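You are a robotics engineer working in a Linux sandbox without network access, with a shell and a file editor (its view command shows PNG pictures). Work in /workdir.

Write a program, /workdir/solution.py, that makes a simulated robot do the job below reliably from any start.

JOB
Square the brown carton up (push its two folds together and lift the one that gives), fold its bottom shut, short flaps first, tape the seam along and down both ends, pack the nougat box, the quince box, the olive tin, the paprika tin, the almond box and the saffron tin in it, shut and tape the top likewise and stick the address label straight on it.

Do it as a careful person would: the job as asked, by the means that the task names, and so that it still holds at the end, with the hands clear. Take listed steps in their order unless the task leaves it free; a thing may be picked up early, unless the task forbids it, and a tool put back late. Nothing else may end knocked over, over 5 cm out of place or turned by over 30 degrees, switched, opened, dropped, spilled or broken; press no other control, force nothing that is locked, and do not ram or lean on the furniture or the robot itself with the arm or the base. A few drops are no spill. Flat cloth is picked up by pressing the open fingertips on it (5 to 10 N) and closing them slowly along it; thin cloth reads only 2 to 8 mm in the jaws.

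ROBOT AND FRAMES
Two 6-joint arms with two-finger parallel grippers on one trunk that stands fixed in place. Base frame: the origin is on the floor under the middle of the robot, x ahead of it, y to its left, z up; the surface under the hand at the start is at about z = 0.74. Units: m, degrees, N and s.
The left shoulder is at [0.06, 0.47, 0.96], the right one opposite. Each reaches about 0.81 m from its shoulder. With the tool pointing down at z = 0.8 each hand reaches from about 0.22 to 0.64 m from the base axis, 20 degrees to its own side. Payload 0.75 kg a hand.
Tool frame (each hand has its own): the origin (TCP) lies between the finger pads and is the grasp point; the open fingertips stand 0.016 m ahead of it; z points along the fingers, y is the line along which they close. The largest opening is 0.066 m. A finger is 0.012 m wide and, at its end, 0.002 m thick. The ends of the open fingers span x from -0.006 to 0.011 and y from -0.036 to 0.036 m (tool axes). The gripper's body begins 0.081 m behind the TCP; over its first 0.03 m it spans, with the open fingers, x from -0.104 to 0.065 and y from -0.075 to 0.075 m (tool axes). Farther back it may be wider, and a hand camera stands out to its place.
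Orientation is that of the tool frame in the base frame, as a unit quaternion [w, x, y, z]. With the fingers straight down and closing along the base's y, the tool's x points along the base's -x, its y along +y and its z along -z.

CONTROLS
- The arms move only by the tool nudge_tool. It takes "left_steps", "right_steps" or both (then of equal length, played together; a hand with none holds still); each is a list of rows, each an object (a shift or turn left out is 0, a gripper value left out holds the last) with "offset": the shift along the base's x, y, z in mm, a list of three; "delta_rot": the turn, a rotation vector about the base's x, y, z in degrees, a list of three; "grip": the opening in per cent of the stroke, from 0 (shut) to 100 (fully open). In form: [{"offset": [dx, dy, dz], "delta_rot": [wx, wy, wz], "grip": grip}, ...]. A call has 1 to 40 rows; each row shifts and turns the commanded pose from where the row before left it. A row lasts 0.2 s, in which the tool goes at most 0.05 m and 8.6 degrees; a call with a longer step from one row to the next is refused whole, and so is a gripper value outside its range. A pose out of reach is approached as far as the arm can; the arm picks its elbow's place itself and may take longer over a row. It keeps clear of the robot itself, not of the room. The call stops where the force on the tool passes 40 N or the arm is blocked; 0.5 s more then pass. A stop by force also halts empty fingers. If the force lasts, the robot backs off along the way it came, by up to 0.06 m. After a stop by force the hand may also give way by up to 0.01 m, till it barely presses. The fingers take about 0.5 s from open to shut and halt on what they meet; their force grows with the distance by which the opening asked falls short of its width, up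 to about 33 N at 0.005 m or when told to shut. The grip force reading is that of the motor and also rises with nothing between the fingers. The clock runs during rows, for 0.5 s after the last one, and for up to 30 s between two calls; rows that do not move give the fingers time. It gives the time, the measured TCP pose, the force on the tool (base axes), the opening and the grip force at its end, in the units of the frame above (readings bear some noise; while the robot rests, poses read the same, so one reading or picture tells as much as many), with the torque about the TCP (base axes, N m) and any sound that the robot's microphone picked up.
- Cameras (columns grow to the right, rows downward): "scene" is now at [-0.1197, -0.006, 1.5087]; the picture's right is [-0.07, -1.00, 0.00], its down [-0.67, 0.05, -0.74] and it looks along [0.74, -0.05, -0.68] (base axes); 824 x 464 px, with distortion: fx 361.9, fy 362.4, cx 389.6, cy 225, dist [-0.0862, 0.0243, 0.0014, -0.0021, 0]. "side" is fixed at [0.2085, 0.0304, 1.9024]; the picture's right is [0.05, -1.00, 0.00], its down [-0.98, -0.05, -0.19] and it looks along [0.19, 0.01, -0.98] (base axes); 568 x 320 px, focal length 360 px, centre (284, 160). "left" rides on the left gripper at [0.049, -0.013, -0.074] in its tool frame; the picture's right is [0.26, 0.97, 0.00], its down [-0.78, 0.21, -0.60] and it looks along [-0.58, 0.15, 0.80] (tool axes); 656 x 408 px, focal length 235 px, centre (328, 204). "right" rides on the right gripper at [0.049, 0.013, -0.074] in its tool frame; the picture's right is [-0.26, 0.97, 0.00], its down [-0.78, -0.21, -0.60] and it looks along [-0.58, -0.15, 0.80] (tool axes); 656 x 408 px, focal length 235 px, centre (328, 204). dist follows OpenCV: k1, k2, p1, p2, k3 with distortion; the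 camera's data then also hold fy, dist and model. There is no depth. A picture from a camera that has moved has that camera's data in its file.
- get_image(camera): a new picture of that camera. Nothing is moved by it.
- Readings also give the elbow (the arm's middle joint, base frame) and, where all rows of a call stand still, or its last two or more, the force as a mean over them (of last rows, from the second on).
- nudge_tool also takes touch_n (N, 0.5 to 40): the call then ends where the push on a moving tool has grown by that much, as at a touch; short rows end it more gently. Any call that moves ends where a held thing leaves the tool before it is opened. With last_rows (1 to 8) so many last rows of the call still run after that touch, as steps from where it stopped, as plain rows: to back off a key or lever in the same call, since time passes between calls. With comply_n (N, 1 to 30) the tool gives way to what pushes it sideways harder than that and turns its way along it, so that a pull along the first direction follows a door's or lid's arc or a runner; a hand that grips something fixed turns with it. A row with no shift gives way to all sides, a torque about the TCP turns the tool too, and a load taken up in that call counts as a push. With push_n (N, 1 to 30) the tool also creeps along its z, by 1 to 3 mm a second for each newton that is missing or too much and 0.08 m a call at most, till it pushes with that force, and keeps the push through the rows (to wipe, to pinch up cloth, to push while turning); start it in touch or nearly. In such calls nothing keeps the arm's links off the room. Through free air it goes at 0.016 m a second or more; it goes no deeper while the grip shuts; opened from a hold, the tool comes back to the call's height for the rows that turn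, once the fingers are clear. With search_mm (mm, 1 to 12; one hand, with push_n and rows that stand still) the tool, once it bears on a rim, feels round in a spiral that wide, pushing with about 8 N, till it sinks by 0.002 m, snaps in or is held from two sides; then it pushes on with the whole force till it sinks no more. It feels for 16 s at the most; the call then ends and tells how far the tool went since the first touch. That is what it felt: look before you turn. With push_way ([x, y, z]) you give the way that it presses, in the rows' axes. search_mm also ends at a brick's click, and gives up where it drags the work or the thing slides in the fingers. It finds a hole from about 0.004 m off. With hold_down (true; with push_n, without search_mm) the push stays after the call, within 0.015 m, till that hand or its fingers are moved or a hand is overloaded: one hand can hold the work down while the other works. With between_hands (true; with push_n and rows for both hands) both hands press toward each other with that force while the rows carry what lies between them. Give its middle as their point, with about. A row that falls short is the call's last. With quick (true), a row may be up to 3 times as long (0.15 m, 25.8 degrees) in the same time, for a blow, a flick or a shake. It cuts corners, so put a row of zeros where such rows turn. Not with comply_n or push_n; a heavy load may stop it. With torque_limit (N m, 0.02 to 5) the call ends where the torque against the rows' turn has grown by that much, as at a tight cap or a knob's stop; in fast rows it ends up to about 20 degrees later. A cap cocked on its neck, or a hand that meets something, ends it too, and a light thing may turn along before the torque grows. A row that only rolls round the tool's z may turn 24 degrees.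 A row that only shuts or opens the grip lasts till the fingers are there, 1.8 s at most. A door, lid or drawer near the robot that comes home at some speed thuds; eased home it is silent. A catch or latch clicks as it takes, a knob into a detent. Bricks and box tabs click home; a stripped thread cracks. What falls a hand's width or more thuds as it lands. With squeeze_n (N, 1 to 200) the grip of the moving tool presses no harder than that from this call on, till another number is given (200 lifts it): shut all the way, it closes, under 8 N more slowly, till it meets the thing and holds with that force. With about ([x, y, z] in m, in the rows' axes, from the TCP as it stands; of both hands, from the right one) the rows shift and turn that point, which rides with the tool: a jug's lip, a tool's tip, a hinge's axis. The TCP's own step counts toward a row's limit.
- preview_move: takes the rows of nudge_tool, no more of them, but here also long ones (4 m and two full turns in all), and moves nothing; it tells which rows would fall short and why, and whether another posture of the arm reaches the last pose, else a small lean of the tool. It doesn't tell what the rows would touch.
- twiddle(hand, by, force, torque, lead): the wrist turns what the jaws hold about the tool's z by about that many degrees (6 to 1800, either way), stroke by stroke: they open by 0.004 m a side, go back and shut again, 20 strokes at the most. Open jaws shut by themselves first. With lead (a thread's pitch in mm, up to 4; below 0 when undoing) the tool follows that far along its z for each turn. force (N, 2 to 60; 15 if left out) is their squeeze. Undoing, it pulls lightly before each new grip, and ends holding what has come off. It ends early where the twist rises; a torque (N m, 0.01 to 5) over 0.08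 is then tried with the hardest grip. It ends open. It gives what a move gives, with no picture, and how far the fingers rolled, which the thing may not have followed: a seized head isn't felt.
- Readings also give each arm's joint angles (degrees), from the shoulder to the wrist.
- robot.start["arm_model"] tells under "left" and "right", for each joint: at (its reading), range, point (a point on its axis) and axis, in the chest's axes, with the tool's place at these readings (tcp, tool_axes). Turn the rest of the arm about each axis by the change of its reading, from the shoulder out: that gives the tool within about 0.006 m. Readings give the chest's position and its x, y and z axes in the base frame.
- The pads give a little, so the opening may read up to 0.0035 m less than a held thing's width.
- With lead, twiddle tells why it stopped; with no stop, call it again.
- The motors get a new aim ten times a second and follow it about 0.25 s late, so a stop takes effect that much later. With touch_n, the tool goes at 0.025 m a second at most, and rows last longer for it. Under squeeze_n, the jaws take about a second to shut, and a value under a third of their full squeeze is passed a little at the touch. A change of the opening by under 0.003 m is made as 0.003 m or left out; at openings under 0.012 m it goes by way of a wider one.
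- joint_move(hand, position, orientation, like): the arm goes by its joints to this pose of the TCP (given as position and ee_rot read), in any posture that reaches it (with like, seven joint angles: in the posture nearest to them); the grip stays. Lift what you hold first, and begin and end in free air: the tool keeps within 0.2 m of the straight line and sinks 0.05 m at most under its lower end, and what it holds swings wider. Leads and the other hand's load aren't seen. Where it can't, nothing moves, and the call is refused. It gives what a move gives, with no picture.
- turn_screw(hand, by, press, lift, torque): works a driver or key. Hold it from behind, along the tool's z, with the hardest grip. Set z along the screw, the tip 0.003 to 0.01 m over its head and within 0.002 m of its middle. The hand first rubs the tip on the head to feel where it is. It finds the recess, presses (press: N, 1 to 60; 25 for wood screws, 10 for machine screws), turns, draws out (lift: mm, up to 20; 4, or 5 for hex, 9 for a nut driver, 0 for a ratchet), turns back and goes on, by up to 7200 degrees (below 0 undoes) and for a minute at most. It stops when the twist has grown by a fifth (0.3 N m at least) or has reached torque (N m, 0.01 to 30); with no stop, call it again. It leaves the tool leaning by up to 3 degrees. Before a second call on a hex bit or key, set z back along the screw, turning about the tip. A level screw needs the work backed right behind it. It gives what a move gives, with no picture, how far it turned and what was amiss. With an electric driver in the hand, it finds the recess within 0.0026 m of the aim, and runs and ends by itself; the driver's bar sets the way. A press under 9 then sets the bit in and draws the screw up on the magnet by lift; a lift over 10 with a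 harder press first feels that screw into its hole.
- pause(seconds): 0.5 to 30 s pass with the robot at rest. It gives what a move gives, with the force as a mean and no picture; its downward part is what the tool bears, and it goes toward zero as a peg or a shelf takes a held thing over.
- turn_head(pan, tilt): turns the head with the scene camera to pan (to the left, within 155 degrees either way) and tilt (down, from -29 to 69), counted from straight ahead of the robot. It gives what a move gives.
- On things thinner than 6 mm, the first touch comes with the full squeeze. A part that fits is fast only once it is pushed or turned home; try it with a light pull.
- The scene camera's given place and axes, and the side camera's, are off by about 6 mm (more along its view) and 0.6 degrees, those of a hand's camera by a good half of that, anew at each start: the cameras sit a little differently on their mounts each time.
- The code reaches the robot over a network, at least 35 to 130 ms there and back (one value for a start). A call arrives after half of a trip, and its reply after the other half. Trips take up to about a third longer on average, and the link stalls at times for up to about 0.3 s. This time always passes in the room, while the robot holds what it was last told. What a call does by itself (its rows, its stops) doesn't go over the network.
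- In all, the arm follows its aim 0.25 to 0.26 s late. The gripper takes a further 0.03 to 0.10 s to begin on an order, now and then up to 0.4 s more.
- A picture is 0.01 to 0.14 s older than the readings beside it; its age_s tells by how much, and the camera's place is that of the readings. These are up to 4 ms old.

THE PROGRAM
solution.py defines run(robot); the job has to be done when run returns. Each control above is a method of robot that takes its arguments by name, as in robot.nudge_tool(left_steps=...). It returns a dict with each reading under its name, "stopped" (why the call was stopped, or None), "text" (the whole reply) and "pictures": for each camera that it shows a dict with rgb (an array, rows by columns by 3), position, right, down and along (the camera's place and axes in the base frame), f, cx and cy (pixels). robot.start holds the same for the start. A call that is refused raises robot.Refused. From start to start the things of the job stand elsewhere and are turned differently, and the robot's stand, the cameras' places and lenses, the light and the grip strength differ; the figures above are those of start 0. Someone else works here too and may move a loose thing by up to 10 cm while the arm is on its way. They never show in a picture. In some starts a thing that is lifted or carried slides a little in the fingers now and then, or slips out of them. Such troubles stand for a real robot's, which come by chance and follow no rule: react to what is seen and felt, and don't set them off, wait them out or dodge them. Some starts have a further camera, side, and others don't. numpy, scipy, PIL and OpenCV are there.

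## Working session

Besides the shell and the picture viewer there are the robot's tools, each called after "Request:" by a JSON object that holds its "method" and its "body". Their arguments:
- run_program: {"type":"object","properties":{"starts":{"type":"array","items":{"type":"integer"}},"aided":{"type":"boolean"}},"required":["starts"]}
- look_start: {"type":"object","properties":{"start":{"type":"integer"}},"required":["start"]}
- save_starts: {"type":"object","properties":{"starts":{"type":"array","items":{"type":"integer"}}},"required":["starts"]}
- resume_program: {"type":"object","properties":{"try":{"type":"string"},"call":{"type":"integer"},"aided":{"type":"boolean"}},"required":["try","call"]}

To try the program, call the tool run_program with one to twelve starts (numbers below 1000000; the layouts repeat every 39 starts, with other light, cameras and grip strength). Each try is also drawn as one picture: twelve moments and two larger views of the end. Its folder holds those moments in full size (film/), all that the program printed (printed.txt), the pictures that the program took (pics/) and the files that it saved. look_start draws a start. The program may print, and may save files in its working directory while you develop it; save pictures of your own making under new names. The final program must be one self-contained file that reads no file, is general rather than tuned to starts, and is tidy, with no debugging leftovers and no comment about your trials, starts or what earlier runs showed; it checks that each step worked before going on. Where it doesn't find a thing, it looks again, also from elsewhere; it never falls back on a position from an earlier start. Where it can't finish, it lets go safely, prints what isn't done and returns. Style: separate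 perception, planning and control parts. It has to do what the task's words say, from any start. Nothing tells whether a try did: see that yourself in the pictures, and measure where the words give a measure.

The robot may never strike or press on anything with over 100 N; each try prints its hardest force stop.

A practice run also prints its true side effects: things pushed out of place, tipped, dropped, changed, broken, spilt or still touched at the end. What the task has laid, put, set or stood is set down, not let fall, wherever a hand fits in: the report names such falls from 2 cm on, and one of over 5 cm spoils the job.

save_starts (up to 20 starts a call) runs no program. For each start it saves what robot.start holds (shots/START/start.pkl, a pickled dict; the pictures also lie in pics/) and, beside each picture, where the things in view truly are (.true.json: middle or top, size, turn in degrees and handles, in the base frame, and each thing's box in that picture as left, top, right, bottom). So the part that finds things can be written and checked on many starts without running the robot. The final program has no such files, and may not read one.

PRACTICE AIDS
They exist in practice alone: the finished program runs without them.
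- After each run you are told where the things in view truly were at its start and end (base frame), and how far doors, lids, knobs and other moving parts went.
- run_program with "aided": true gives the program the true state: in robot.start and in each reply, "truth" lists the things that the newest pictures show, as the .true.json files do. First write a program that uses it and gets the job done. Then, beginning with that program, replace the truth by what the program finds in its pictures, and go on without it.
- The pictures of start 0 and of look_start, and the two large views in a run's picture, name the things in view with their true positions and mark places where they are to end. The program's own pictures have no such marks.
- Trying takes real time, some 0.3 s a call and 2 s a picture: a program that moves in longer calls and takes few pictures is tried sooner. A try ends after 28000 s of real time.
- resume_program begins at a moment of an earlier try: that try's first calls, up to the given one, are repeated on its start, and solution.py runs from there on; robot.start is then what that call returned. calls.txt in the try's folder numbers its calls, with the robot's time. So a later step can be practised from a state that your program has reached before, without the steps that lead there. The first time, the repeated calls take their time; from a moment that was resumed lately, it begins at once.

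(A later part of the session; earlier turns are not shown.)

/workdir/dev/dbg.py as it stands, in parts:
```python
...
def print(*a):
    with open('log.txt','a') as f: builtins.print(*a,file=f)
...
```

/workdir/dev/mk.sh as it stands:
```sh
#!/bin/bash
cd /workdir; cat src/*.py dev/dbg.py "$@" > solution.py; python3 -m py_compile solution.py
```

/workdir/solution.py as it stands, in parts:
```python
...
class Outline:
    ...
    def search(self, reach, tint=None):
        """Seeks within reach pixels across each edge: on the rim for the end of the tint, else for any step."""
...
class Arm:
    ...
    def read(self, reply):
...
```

```bash
cd /workdir && wc -l src/*.py && grep -n "def \|^class " src/g_job.py src/e_plan.py
```

```text
   212 src/a_base.py
   344 src/b_vision.py
   418 src/c_things.py
    90 src/d_eyes.py
   729 src/e_plan.py
   253 src/f_ctrl.py
   841 src/g_job.py
  2887 total
src/g_job.py:12:class Slipped(Failure):
src/g_job.py:16:class Worker:
src/g_job.py:19:    def __init__(self, robot):
src/g_job.py:27:    def balls(self, hand):
src/g_job.py:31:    def gap_at(self, hand, but=(), opening=None):
src/g_job.py:35:        def gap(postures):
src/g_job.py:40:    def go_to(self, hand, q, opening=None, **options):
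src/g_job.py:50:    def park(self, *hands):
src/g_job.py:54:    def approach(self, hand, strokes, opening=None, flips=(False,), but=()):
src/g_job.py:63:    def line_up(self, plan, see, openings, flips=None, but=()):
src/g_job.py:76:    def follow(self, strokes, first=0, last=None, **options):
src/g_job.py:82:    def carrying(self, outcome):
src/g_job.py:90:    def work(self, strokes, first=0, last=None, step=0.008, **options):
src/g_job.py:94:    def back_off(self, hand, *offsets):
src/g_job.py:98:    def withdraw(self, *hands):
src/g_job.py:103:    def grasp(self, strokes, force, load=None):
src/g_job.py:109:    def release(self, hand, opening):
src/g_job.py:113:    def let_go(self):
src/g_job.py:127:    def hold(self, seconds):
src/g_job.py:130:    def look(self, name="scene", hiding=HANDS):
src/g_job.py:135:    def look_closely(self, hand, points, height=0.2, offsets=(0.05, 0.12), aside=0):
src/g_job.py:144:    def idle_hand(self):
src/g_job.py:147:    def seek(self, name, find, view, hand, middle):
src/g_job.py:157:    def note_carton(self, carton):
src/g_job.py:160:    def note_gun(self, gun):
src/g_job.py:163:    def note_feeder(self, parts):
src/g_job.py:166:    def note_goods(self, name, box):
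src/g_job.py:169:    def see_carton(self, flaps=None, radius=0.02):
src/g_job.py:180:    def see_which(self, *expected):
src/g_job.py:191:    def see_lying_carton(self):
src/g_job.py:194:    def see_gun(self):
src/g_job.py:203:    def see_gun_closely(self):
src/g_job.py:212:    def goods_but(self, name):
src/g_job.py:215:    def see_goods(self, name):
src/g_job.py:224:    def see_feeder_closely(self):
src/g_job.py:229:    def see_feeder(self):
src/g_job.py:237:    def see_gun_in_hand(self, on_lid=False):
src/g_job.py:252:def one_way(strokes):
src/g_job.py:256:def both(value):
src/g_job.py:260:class Job(Worker):
src/g_job.py:263:    def survey(self):
src/g_job.py:291:    def look_around(self, hand, target):
src/g_job.py:300:    def find_the_rest(self, view):
src/g_job.py:313:    def lay_ready(self):
src/g_job.py:320:            def next_place():
src/g_job.py:330:    def square_up(self):
src/g_job.py:345:    def pop_open(self, higher):
src/g_job.py:366:    def take_folds(self):
src/g_job.py:367:        def plan():
src/g_job.py:373:    def overbend(self, seconds):
src/g_job.py:383:    def stand_up(self):
src/g_job.py:399:    def shift(self, goal):
src/g_job.py:409:    def clasp(self, goal):
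src/g_job.py:417:    def bring_to(self, place, yaw):
src/g_job.py:429:    def true_up(self, tolerance):
src/g_job.py:448:    def fold_short_flaps(self, more=0):
src/g_job.py:472:    def shut_bottom(self):
src/g_job.py:476:    def fold_long_flaps(self, last):
src/g_job.py:486:    def raise_long_flaps(self):
src/g_job.py:496:    def shut_long_flaps(self):
src/g_job.py:514:    def ease_jam(self):
src/g_job.py:524:    def span_long_flaps(self):
src/g_job.py:543:    def take_gun(self):
src/g_job.py:555:    def put_gun_down(self):
src/g_job.py:571:    def put_gun_back(self):
src/g_job.py:580:    def roll(self, leg, lead=0, step=0.008):
src/g_job.py:586:    def steer(self, leg):
src/g_job.py:595:    def press_on(self, legs, way, force, most):
src/g_job.py:608:    def ready_gun(self):
src/g_job.py:620:    def lay_tape(self):
src/g_job.py:636:    def tape(self):
src/g_job.py:654:    def lift_gun_off(self):
src/g_job.py:659:    def is_taped(self):
src/g_job.py:667:    def pin(self):
src/g_job.py:675:    def turn_over(self):
src/g_job.py:691:    def splay(self):
src/g_job.py:704:    def take_goods(self, name):
src/g_job.py:715:    def stow(self, name):
src/g_job.py:730:    def find_dropped(self, name):
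src/g_job.py:750:    def lay_flat(self, name, home):
src/g_job.py:759:    def pack(self, name):
src/g_job.py:771:    def pack_all(self):
src/g_job.py:779:    def shut_top(self):
src/g_job.py:784:    def take_label(self):
src/g_job.py:804:    def stick_label(self):
src/g_job.py:824:    def steps(self):
src/g_job.py:832:def run(robot):
src/e_plan.py:10:def block(low, high):
src/e_plan.py:19:def platform_gap(tool):
src/e_plan.py:24:class Room:
src/e_plan.py:27:    def __init__(self, things=None):
src/e_plan.py:32:    def gaps(self, balls, but=()):
src/e_plan.py:38:def between(balls, others):
src/e_plan.py:44:def raised(hand, q, height):
src/e_plan.py:52:def route(hand, start, end, gap_at):
src/e_plan.py:71:def viewpoints(hand, mount, points, heights, offsets, gap_at, aside=0):
src/e_plan.py:84:def shortest_tour(start, postures):
src/e_plan.py:93:def wrench(force, lever=(0, 0, 0)):
src/e_plan.py:98:def stop(pose, force=0 * Z):
src/e_plan.py:102:def rate(hand, stroke, gap_at, flipped=False):
src/e_plan.py:114:def best_stroke(hand, strokes, gap_at, near, flips=(False,), enough=12):
src/e_plan.py:122:def most_like(stroke, strokes):
src/e_plan.py:126:def leaning(toward, tilt):
src/e_plan.py:131:def within_reach(hand, point, z):
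src/e_plan.py:141:def at_edge(point, R, x):
src/e_plan.py:149:def part_way(carton, goal, part):
src/e_plan.py:157:def dragging(carton, goal):
src/e_plan.py:172:def fold_tools(carton, corner):
src/e_plan.py:178:def popping(carton, errors=(0, 0)):
src/e_plan.py:195:def popped(flat):
src/e_plan.py:200:def squeezing(carton, stops):
src/e_plan.py:215:def standing_up(carton, goal):
src/e_plan.py:234:def shifting(carton, goal):
src/e_plan.py:245:def short_side(carton, hand):
src/e_plan.py:250:def clasping(carton, goal, hand):
src/e_plan.py:268:def truing(carton, hand, beyond):
src/e_plan.py:285:def folding(carton, side, stops, axes, way=1, pressing=True):
src/e_plan.py:306:def led_in(stroke, *offsets):
src/e_plan.py:311:def overfolding(carton, hand, more=0):
src/e_plan.py:321:        def axes(angle, point):
src/e_plan.py:326:        def axes(angle, point):
src/e_plan.py:339:def splaying(carton, hand):
src/e_plan.py:344:    def axes(angle, point):
src/e_plan.py:354:def closing(carton, hand, last=90):
src/e_plan.py:370:def on_lid(carton, back, aside, skew, tilt):
src/e_plan.py:376:def flap_arc(carton, angle):
src/e_plan.py:381:def sprung_back(carton):
src/e_plan.py:386:def spanning(carton):
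src/e_plan.py:396:def pinning(carton):
src/e_plan.py:402:def turning_over(carton, goal):
src/e_plan.py:431:def gun_stop(gun, grip, force=0 * Z):
src/e_plan.py:437:def fetching_gun(gun, grip):
src/e_plan.py:464:def taping(carton, grip, *legs, lead=0):
src/e_plan.py:482:def too_tall(name, box):
src/e_plan.py:487:def goods_grip(name, half):
src/e_plan.py:491:def goods_load(name, half):
src/e_plan.py:496:def picking(name, box):
src/e_plan.py:507:def tipping(box, tool, home):
src/e_plan.py:519:def stowing(name, half, carton, piles):
src/e_plan.py:531:def label_pinch(skew):
src/e_plan.py:536:def peeling(label):
src/e_plan.py:550:def laying(carton, side, skew=0):
src/e_plan.py:563:def dabbing(carton, along):
src/e_plan.py:573:def rehearse(room, hand, strokes, opening=0.03, flips=(False,), but=(), load=None):
src/e_plan.py:575:    def gap_at(postures):
src/e_plan.py:587:def carton_room(room, carton):
src/e_plan.py:594:def best_place(places, cost, margins, enough=12):
src/e_plan.py:607:def squaring_margins(room, c):
src/e_plan.py:616:def squaring_place(room, carton):
src/e_plan.py:618:    def cost(c):
src/e_plan.py:623:    def margins(c):
src/e_plan.py:633:def folding_place(room, carton):
src/e_plan.py:635:    def cost(c):
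src/e_plan.py:639:    def margins(c):
src/e_plan.py:654:def fetching_room(gun, carton):
src/e_plan.py:661:def gun_gap(gun, other):
src/e_plan.py:666:def gun_place(room, gun, flat):
src/e_plan.py:668:    def margins(g):
src/e_plan.py:682:def taping_margins(room, c):
src/e_plan.py:693:def turning_margins(room, c):
src/e_plan.py:698:def packing_margins(room, c):
src/e_plan.py:710:def stations(carton):
src/e_plan.py:715:def taping_station(room, carton):
src/e_plan.py:717:    def cost(c):
src/e_plan.py:723:def packing_station(room, carton):
src/e_plan.py:725:    def cost(c):
```

```bash
cd /workdir && python - <<'E'
import re
def show(f,names):
    s=open(f).read()
    for n in names:
        m=re.search(r'^( *)def '+n+r'\(.*?(?=^\1(def|class|@) |^class |^def |\Z)',s,re.S|re.M)
        print(m.group(0) if m else 'NO '+n)
print('#### OLD')
show('runs/104_start114/solution.py',['popping','squeezing','pop_open','square_up'])
print('#### NEW')
show('src/e_plan.py',['popping','squeezing'])
show('src/g_job.py',['pop_open','square_up','popped'])
E
```

```text
#### OLD
def popping(carton):
    """Both hands come down beside the flat carton's folds and push; from stop 5 on the right one lifts its fold."""
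    u, (left, right) = carton.u, fold_tools(carton, 0)
    low = carton.middle * (1, 1, 0) - u * 0.177 + Z * (TABLE + 0.0055)
    strokes = {"left": [stop(at_edge(low - u * 0.01 + Z * z, left, BACK_EDGE)) for z in (0.07, 0.015, 0)],
               "right": [stop(at_edge(low + u * 0.364 + Z * (z + 0.003), right, BACK_EDGE)) for z in (0.07, 0.015, 0)]}
    for slope, force in ((0.5, 0), (0.5, 6), (2, 8), (4, 10), (6, 12), (8, 14), (10, 16), (12, 18)):
        way = u * cosd(slope) + Z * sind(slope)
        strokes["left"].append(stop(at_edge(low, left, BACK_EDGE), way * force))
        strokes["right"].append(stop(at_edge(low + way * 0.354, right, BACK_EDGE), -way * force))
    return strokes



def squeezing(carton, stops):
    """Both hands on the two sharp folds, through these stops: the corner's angle, how far they press in, how hard."""
    u, strokes = carton.u, {h: [] for h in HANDS}
    for corner, lead, force in stops:
        slope = np.interp(corner, (max(45, carton.corner), 120, 140), (0, 24, 30))
        foot = (carton.middle * (1, 1, 0) + Z * (TABLE + 0.0035)
                + u * (LENGTH / 2 - WIDTH / 2 * cosd(carton.corner) + 0.05 * (cosd(carton.corner) - cosd(corner))))
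        low = foot + LENGTH * (Z * sind(slope) - u * cosd(slope))
        high = foot + WIDTH * (u * cosd(corner - slope) + Z * sind(corner - slope))
        way, (left, right) = unit(high - low), fold_tools(carton, corner)
        strokes["left"].append(stop(at_edge(low - u * 0.003 + Z * 0.002 + way * lead, left, BACK_EDGE), way * force))
        strokes["right"].append(stop(at_edge(high + u * 0.003 - way * lead, right, BACK_EDGE), -way * force))
    return strokes



    def pop_open(self):
        strokes = self.line_up(lambda: one_way(popping(self.carton)), self.see_carton, both(0.066))
        self.follow(strokes, 1, 2)
        self.body.settle(*HANDS)
        self.follow(strokes, 2, 3)
        self.work(strokes, 3, 5, step=0.005)
        span = norm(self.arms["left"].pose.p - self.arms["right"].pose.p)
        for i in range(5, len(strokes["left"])):
            self.work(strokes, i, i + 1, step=0.005)
            if norm(self.arms["left"].pose.p - self.arms["right"].pose.p) < span - 0.008:
                break
        self.work(squeezing(self.carton, [(35, 0.003, 6), (45, 0.003, 5)]), turn=3)


    def square_up(self):
        for _ in range(5):
            if self.carton.corner < 25:
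                self.lay_ready()
                self.pop_open()
            else:
                self.take_folds()
            self.overbend(15)
            self.see_lying_carton()
            if self.carton.corner > 80:
                return
        raise Failure("the carton does not stay square")


#### NEW
def popping(carton, errors=(0, 0)):
    """Both hands feel for the table beside the flat carton's folds, at stop 3, and push on these just at their creases.

    From stop 6 on the right one lifts its fold. errors: how much higher than thought each hand has met the table.
    """
    u, (left, right) = carton.u, fold_tools(carton, 0)
    low = carton.middle * (1, 1, 0) - u * 0.177 + Z * (TABLE + 0.003)
    strokes = {hand: [stop(at_edge(low + u * along + Z * z, R, BACK_EDGE), -Z * force)
                      for z, force in ((0.07, 0), (0.015, 0), (0, 0), (0, 6))]
               for hand, along, R in zip(HANDS, (-0.01, 0.364), (left, right))}
    for slope, force, reach in ((0.8, 0, 0.362), (0.8, 6, 0.354), *((slope, slope + 6, 0.354) for slope in range(2, 13, 2))):
        way = u * cosd(slope) + Z * sind(slope)
        strokes["left"].append(stop(at_edge(low + Z * errors[0], left, BACK_EDGE), way * force - Z * 4))
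        strokes["right"].append(stop(at_edge(low + Z * errors[1] + way * reach, right, BACK_EDGE), -way * force))
    return strokes



def squeezing(carton, stops):
    """Both hands on the two sharp folds, through these stops: the corner's angle, how far they press in, how hard."""
    u, strokes = carton.u, {h: [] for h in HANDS}
    for corner, lead, force in stops:
        slope = np.interp(corner, (max(45, carton.corner), 120, 140), (0, 24, 30))
        foot = (carton.middle * (1, 1, 0) + Z * (TABLE + 0.0035)
                + u * (LENGTH / 2 - WIDTH / 2 * cosd(carton.corner) + 0.05 * (cosd(carton.corner) - cosd(corner))))
        low = foot + LENGTH * (Z * sind(slope) - u * cosd(slope))
        high = foot + WIDTH * (u * cosd(corner - slope) + Z * sind(corner - slope))
        way, (left, right) = unit(high - low), fold_tools(carton, corner)
        strokes["left"].append(stop(at_edge(low - u * 0.003 + Z * 0.002 + way * lead, left, BACK_EDGE), way * force))
        strokes["right"].append(stop(at_edge(high + u * 0.003 - way * lead, right, BACK_EDGE), -way * force))
    return strokes



    def pop_open(self, higher):
        """Returns whether the fold has given, with the right hand that much higher on it; if not, the hands let go."""
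        strokes = self.line_up(lambda: one_way(popping(self.carton)), self.see_carton, both(0.066))
        self.follow(strokes, 1, 2)
        self.body.settle(*HANDS)
        self.work(strokes, 2, 4, step=0.005)
        left, right = (np.clip(-self.arms[hand].shortfall[2], -0.005, 0.005) for hand in HANDS)
        strokes = popping(self.carton, (left, right + higher))
        self.work(strokes, 4, 6, step=0.004)
        span = norm(self.arms["left"].pose.p - self.arms["right"].pose.p)
        for i in range(6, len(strokes["left"])):
            self.work(strokes, i, i + 1, step=0.005)
            if norm(self.arms["left"].pose.p - self.arms["right"].pose.p) < span - 0.008:
                break
        self.work(squeezing(self.carton, [(35, 0.003, 6), (45, 0.003, 5)]), turn=3)
        if find_carton(popped(self.carton), self.look(), 0.03)[1] > 0.6:
            return True
        self.work({hand: stroke[5:3:-1] for hand, stroke in strokes.items()})
        self.withdraw(*HANDS)
        return False


    def square_up(self):
        for higher in (0, 0.002, -0.002, 0.004, 0, 0.002, -0.002):
            if self.carton.corner > 25:
                self.take_folds()
                self.overbend(15)
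            else:
                self.lay_ready()
                if self.pop_open(higher):
                    self.overbend(15)
            self.park(*HANDS)
            self.see_lying_carton()
            if self.carton.corner > 80:
                return
        raise Failure("the carton does not stay square")


NO popped
```

```bash
cd /workdir && cat dev/harness.py && cat dev/lg.sh mk.sh
```

```text
# ---------------------------------------------------------------- development harness
import builtins, pickle, time, glob, copy, traceback, sys, os
np.set_printoptions(precision=1, suppress=True, linewidth=200)
def log(*a):
    with open('log.txt','a') as f: builtins.print(*a,file=f)
def mm(v): return (np.asarray(v)*1000).round().astype(int).tolist()
def _panels(th,fl):
    e=vec(cosd(th),0,sind(th)); n=vec(-sind(th),0,cosd(th)); A=vec(-.105,0,.0035); B=vec(.105,0,.0035)
    W={'front':((A+B)/2-Z*.002,Z,.049),'back':((A+B)/2+e*.14+Z*.002,-Z,.049),'left':(A+e*.07+n*.002,-n,.045),'right':(B+e*.07-n*.002,n,.045)}; o={}
    for k,(c,inw,h) in W.items():
        o['brown carton' if k=='front' else f'brown carton {k} wall']=c
        for s,nm in ((-1,'bottom'),(1,'top')):
            nm=f'brown carton {k} {nm} flap'; a=fl.get(nm,0); o[nm]=c+s*Y*h+.035*(s*Y*cosd(a)+inw*sind(a))
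    return o
_TH=[0]
def true_carton(T,like,off=0*Z):
    fl={n:t['now'] for n,t in T.items() if 'flap' in n}
    ths=[t['now'] if 'back' not in n else 180-t['now'] for n,t in T.items() if n.endswith('wall')]; th=_TH[0]=ths[0] if ths else _TH[0] or (180-like.corner if like.stance==UPRIGHT else like.corner); P=_panels(th,fl)
    ns=[n for n in P if n in T]
    if len(ns)<3 and like.stance==UPRIGHT and 'brown carton' in T and 'brown carton inside' in T and abs(T['brown carton']['centre'][2]-.79)<.004:
        f=vec(*T['brown carton']['centre']); d=unit((T['brown carton inside']['top']-f)*(1,1,0)); y=T['brown carton']['yaw']; w=cross(Z,heading(y)); y+=180*(w@d<0)
        c=Carton(*(f+cross(Z,heading(y))*.072+off)[:2],y,180-th if ths else like.corner,UPRIGHT,[fl.get(f'brown carton {k} top flap',np.nan) for k in ('right','back','left','front')]).facing(like.yaw)
        c.seen=~np.isnan(c.flaps); c.flaps=np.where(c.seen,c.flaps,like.flaps); c.odd=False; return c
    if len(ns)<3: return None
    A=np.array([P[n] for n in ns]); B=np.array([T[n]['centre'] for n in ns]); R=Rotation.align_vectors(B-B.mean(0),A-A.mean(0))[0].as_matrix(); K=Pose(B.mean(0)-R@A.mean(0),R)
    m=K@(vec(0,0,.0035)+.07*vec(cosd(th),0,sind(th)))+off; yaw=atan2d(R[1,0],R[0,0])
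    if abs(R[2,1])<.7: c=Carton(*m[:2],like.yaw+wrap(yaw-like.yaw),th,LYING,like.flaps*0); c.odd=abs(R[2,2])<.99; return c
    up=R[2,1]>0; end='top' if up else 'bottom'; order=('right','front','left','back') if up else ('right','back','left','front')
    c=Carton(*m[:2],yaw,180-th if up else th,UPRIGHT if up else ON_FLAPS,[fl.get(f'brown carton {k} {end} flap',np.nan) for k in order]).facing(like.yaw)
    c.seen=~np.isnan(c.flaps); c.flaps=np.where(c.seen,c.flaps,like.flaps); c.odd=abs(R[2,1])<.995 or abs(m[2]-c.middle[2])>.004; return c
def true_gun(t,off=0*Z):
    from scipy.optimize import least_squares
    c=np.array(t['centre'])+off; d=np.array(t['handles'][0])+off-c; way=unit(d*(1,1,0)); p=atan2d(d[2],norm(d[:2]))+10.7
    nose,up=-way*cosd(p)-Z*sind(p),Z*cosd(p)-way*sind(p); R0=np.column_stack([nose,up,cross(nose,up)]) if t['tilt']>45 else rot_z(t['yaw'])
    def f(w):
        R=from_rotvec(w)@R0; return np.r_[(R@vec(-.093,-.0175,0)-d)/.0006,(np.degrees(np.arccos(np.clip(R[2,2],-1,1)))-t['tilt'])/.3,wrap(atan2d(R[1,0],R[0,0])-t['yaw'])/.3]
    R=from_rotvec(least_squares(f,np.zeros(3)+.01).x)@R0; return Pose(c-R@GUN_CENTRE,R)
def gs(g,c): d=g.p-c.top; return 'al %d sd %d up %d p %.0f roll %.0f yaw %.0f'%(*mm([-d@c.u,d@c.w,d[2]]),atan2d(-g.R[2,0],g.R[2,1]),np.degrees(np.arcsin(g.R[2,2])),np.degrees(np.arcsin(-g.R[:,2]@c.u)))
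def grip_error(g,tool): e=(tool@GUN_GRIP.inverse()).inverse()@g; return 'shift %s turn %s'%(mm(e@GUN_GRIP.p-GUN_GRIP.p),to_rotvec(e.R).round())
def cs(c): return '%s %s y%.0f c%.1f %s'%(c.stance[:2],mm(c.middle[:2]),c.yaw,c.corner,c.flaps.round().astype(int).tolist() if c.stance!=LYING else '')+(' ODD' if getattr(c,'odd',0) else '')
def _flat(o):
    if isinstance(o,(Pose,Box,Carton,Arm,Room,Eyes)): return ('@',type(o).__name__,_flat(o.__dict__))
    if isinstance(o,dict): return {k:_flat(v) for k,v in o.items()}
    if isinstance(o,list): return [_flat(v) for v in o]
    return copy.deepcopy(o)
def _unflat(o):
    if isinstance(o,tuple) and o and isinstance(o[0],str) and o[0]=='@': x=object.__new__(globals()[o[1]]); x.__dict__.update(_unflat(o[2])); return x
    if isinstance(o,dict): return {k:_unflat(v) for k,v in o.items()}
    if isinstance(o,list): return [_unflat(v) for v in o]
    return o
class Spy:
    def __init__(s,robot): s.r=robot; s.start=robot.start; s.Refused=robot.Refused; s.T={}; s.n=0; s.t=robot.start.get('time_s',0)
    def __getattr__(s,name):
        def call(**k):
            r=getattr(s.r,name)(**k); s.n+=1; s.t=r.get('time_s',s.t); s.last=r
            if name=='get_image': s.T={t['name']:t for t in r.get('truth') or []}
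            odd=[k[:60] for k in r if 'reach' in k]
            if r.get('stopped') or odd or r.get('sound'): log('  !%d t%d'%(s.n,s.t),sys._getframe(1).f_code.co_name,(r.get('stopped') or '')[:75],*odd,r.get('sound') or '',r.get('left_ft_force'),r.get('right_ft_force'))
            return r
        return call
class DevJob(Job):
    def __init__(s,robot):
        if 'left_position' not in robot.start: robot.start=robot.pause(seconds=.5)
        spy=Spy(robot); s.V=[]; s.snaps={}; s.off=0*Z; s.done=0
        if RESUME:
            C=[(_unflat(pickle.load(open(f'/workdir/runs/{r}/snaps.pkl','rb'))[n]),n) for r,n in (RESUME if isinstance(RESUME,list) else [RESUME])]; s.robot=spy; s.body=Body(spy)
            snap,spy.n=min(C,key=lambda c:abs(c[0].get('t',0)-spy.t)*.1*('t' in c[0])+sum(norm(c[0]['arms'][h].q-s.body.arms[h].q) for h in HANDS)); s.taken=dict.fromkeys(HANDS); s.piles=dict(EMPTY); s.__dict__.update(snap); s.room.gun_home=snap.get('gun_home') or s.room.gun_home; s.gun_found=snap.get('gun_found') or s.room.gun_home
            s.body.arms=s.arms; s.body.left,s.body.right=s.arms['left'],s.arms['right']; s.body.take(robot.start)
        else: Job.__init__(s,spy)
    def snap(s,name):
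        s.t=s.robot.t
        s.snaps[s.robot.n]=_flat({k:v for k,v in s.__dict__.items() if k not in('robot','body','V','W','snaps','overview','taken')}); log('== %s call %d t%d'%(name,s.robot.n,s.robot.t))
    def look(s,name='scene',hiding=HANDS):
        v=Job.look(s,name,hiding); s.seen=s.robot.T; s.W=getattr(s,'W',[])[-3:]+[v]
        s.V.append(dict(name=name,n=s.robot.n,by=[sys._getframe(i).f_code.co_name for i in range(1,5)],pic=dict(v.picture,rgb=cv2.imencode('.png',v.picture['rgb'])[1]),T=s.robot.T,off=s.off,
            **_flat(dict(pose=v.pose,balls=np.concatenate([s.balls(h) for h in hiding]),tools={h:a.pose for h,a in s.arms.items()},carton=s.carton,gun=s.gun,label=s.label,goods=s.goods,grip=getattr(s,'grip',None)))))
        return v
    def say(s,*hs): log('  t%d'%s.robot.t,sys._getframe(2).f_code.co_name,*[f"{h[0]}:{mm(s.arms[h].pose.p)} sh{mm(s.arms[h].shortfall)} F{s.arms[h].force.round().astype(int).tolist()} w{s.arms[h].opening*1000:.1f}" for h in hs])
    def work(s,strokes,*a,**k):
        ok=Job.work(s,strokes,*a,**k)
        if getattr(s,'P',None) is not None: s.P.append(' '.join('%d/%d'%tuple(mm([(t-s.carton.middle)@s.carton.u,t[2]-TABLE])) for t in (s.arms[h].pose@vec(BACK_EDGE,0,TIP) for h in HANDS))+';')
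        if VERBOSE>3: s.look(); c=true_carton(s.seen,s.carton,s.off); log('  now',s.robot.n,c and cs(c))
        if VERBOSE>2: s.say(*strokes)
        return ok
    def hold(s,t):
        Job.hold(s,t)
        if VERBOSE>1: s.say(*HANDS); s.look(); c=true_carton(s.seen,s.carton,s.off); log('  held',c and cs(c))
    def pop_open(s,h):
        s.P=[]; r=Job.pop_open(s,h); P=s.P; s.P=None; c=true_carton(s.seen,s.carton,s.off)
        if not r or not c or c.corner<20 or VERBOSE: log("  POP",r,cs(s.carton),'->',c and cs(c),*P)
        return r
    def find_the_rest(s,view):
        t=[t for t in (true_carton(v['T'],s.carton) for v in s.V[-8:]) if t]; t=t and t[-1]
        if t: s.off=(s.carton.middle-t.middle)*(1,1,0); log('flat',cs(s.carton),'true',cs(t),'zero',s.eyes.zero('left'),s.eyes.zero('right'))
        Job.find_the_rest(s,view)
    def judge(s,old,what):
        t=true_carton(s.seen,s.carton.with_flaps(dict(enumerate(old.flaps))),s.off) if s.seen else None; c=s.carton
        if t is None: log('  %s %d ?'%(what,s.robot.n),cs(c)); return None
        bad=norm(t.middle-c.middle)>.005 or abs(t.yaw-c.yaw)>3 or abs(t.corner-c.corner)>3.5 or np.abs(t.flaps-c.flaps).max()>12
        if bad or VERBOSE or t.odd or norm(t.middle-old.middle)>.012: log('  %s %d'%(what,s.robot.n),cs(t),*(['!!VISION',cs(c)] if bad else ['d',mm((c.middle-t.middle)[:2]),'%.1f %.1f'%(c.yaw-t.yaw,c.corner-t.corner)]))
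        if bad and TRUTH: s.note_carton(t); return norm(t.middle-old.middle)
    def see_carton(s,*a,**k):
        old=s.carton; t0=time.process_time()
        try: r=Job.see_carton(s,*a,**k)
        except Failure:
            if not (TRUTH and s.seen): raise
            log('  !!LOST'); r=0
        s.V[-1]['args']=(a,k); r2=s.judge(old,sys._getframe(1).f_code.co_name)
        return r if r2 is None else r2
    def see_gun_in_hand(s,*a):
        try: Job.see_gun_in_hand(s,*a)
        finally:
            t=s.seen.get('green tape gun'); arm=s.arms['right']; g=arm.pose@s.grip.inverse(); t=t and true_gun(t,s.off)
            if VERBOSE>1 or t and norm(t.p-g.p)>.008 or sys.exc_info()[0]: log('   gun %d'%s.robot.n,gs(g,s.carton),'| true',t and gs(t,s.carton),t and grip_error(t,arm.pose),'w%.1f'%(arm.opening*1000),sys.exc_info()[1] or '')
    def roll(s,leg,lead=0,**k):
        Job.roll(s,leg,lead,**k)
        if leg=='onto the far end': s.L.append('%.0f:%.1f'%(lead*1000,(s.t6-s.arms['right'].twist)/(cross((s.arms['right'].pose@s.grip.inverse()).p-s.arms['right'].pose.p,-s.carton.u)@s.arms['right'].pose.R[:,2])))
        if leg=="up the far end": log('   far',*s.L,'w%.1f'%(s.arms['right'].opening*1000))
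        if VERBOSE>1 and lead: log('   ',leg,'lead %.1f t6 %.2f'%(lead*1000,s.arms['right'].twist),gs(s.arms['right'].pose@s.grip.inverse(),s.carton))
        if VERBOSE>2 and lead:
            s.look(); t=s.seen.get('green tape gun'); c=true_carton(s.seen,s.carton,s.off); log('      true',t and gs(true_gun(t,s.off),c or s.carton),c and cs(c))
    def press_on(s,*a):
        if VERBOSE>1: log('    free t6 %.2f'%s.arms['right'].twist)
        s.L=[]; s.t6=s.arms['right'].twist
        return Job.press_on(s,*a)
    def is_taped(s):
        n=len(s.V); r=Job.is_taped(s); c=s.carton; W=s.W[-(len(s.V)-n):]
        log('  taped',r,'lid %.2f near %.2f'%(tape_on_lid(c,W[0]),tape_on_end(c,W[0],NEAR)),'far %.2f'%tape_on_end(c,W[1],FAR) if len(W)>1 else ''); return r
    def find_dropped(s,n):
        r=Job.find_dropped(s,n); t=s.seen.get(n); b=s.goods[n]
        log('  dropped',s.robot.n,n,r,mm(2*b.half),mm(b.pose.p),'true',t and (mm(t['centre']+s.off),t['tilt'])); return r
    def see_which(s,*a): r=Job.see_which(s,*a); s.judge(a[0],'which'); return r
    def see_lying_carton(s): old=s.carton; Job.see_lying_carton(s); s.judge(old,'lying')
    def check(s,name,centre,yaw,period):
        t=getattr(s,'seen',{}).get(name)
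        if not t: return None
        d=centre-t['centre']-s.off; a=wrap(yaw-t['yaw'],period); bad=norm(d[:2])>.007 or abs(a)>6
        if s.done and (bad and (norm(d[:2])>.007 or t['tilt']<45) or VERBOSE) or norm(d[:2])>.02: log('  %s %d'%(name,s.robot.n),'!!VISION' if bad else '',mm(d),round(a),'tilt',t['tilt'])
        return (np.array(t['centre'])+s.off,yaw-a) if bad and TRUTH else None
    def note_gun(s,g):
        if sys._getframe(1).f_code.co_name!='put_gun_down':
            t=s.check('green tape gun',g@GUN_CENTRE,yaw_of(g),360)
            if t: g=lying_gun((*t[0][:2],t[1]))
        Job.note_gun(s,g)
    def note_feeder(s,p):
        t=s.check('address label',p[0].pose.p,yaw_of(p[0].pose)-90,180); Job.note_feeder(s,feeder_parts((*t[0][:2],t[1]+90)) if t else p)
    def note_goods(s,n,b):
        t=s.check(n,b.pose.p,yaw_of(b.pose),180); Job.note_goods(s,n,Box(Pose(t[0],rot_z(t[1])),b.half) if t else b)
def run(robot):
    job=DevJob(robot); t0=time.process_time()
    try:
        steps=job.steps()
        while job.done<min(len(steps),UNTIL):
            job.snap(steps[job.done][0]); steps[job.done][1](); job.done+=1
        job.snap('end')
    except Exception: log(traceback.format_exc(limit=-4).replace('^','').replace('~','')); job.let_go()
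    finally:
        log('cpu %d'%(time.process_time()-t0)); pickle.dump(job.V,open('views.pkl','wb')); pickle.dump(job.snaps,open('snaps.pkl','wb'))
#!/bin/bash
# compact logs: lg.sh 086
for d in /workdir/runs/$1*; do echo "## $(basename $d)"; grep -v "^ *$\|^Traceback\|^    [a-z(]\|^cpu" $d/log.txt | sed 's/File "solution.py", line [0-9]*, //; s/<run_path>.//; s/^== \([a-z]*\) .* call/=\1/; s/stopped in row//; s/the commanded pose.*measured one//' | awk '/^=/{printf "%s%s ", (p?"":""), $0; p=1; next} {if(p)print ""; p=0; print}END{print ""}' | cut -c1-${2:-170}; done
#!/bin/bash
# mk.sh "UNTIL=..;RESUME=('run',call);TRUTH=..;VERBOSE=.."
cd /workdir; (cat src/*.py dev/harness.py; echo "UNTIL=99;RESUME=None;TRUTH=1;VERBOSE=1"; echo "$1") > solution.py; python3 -m pyflakes solution.py 2>/dev/null | grep -v "imported but\|redefinition" ; python3 -c "compile(open('solution.py').read(),'s','exec')"
```

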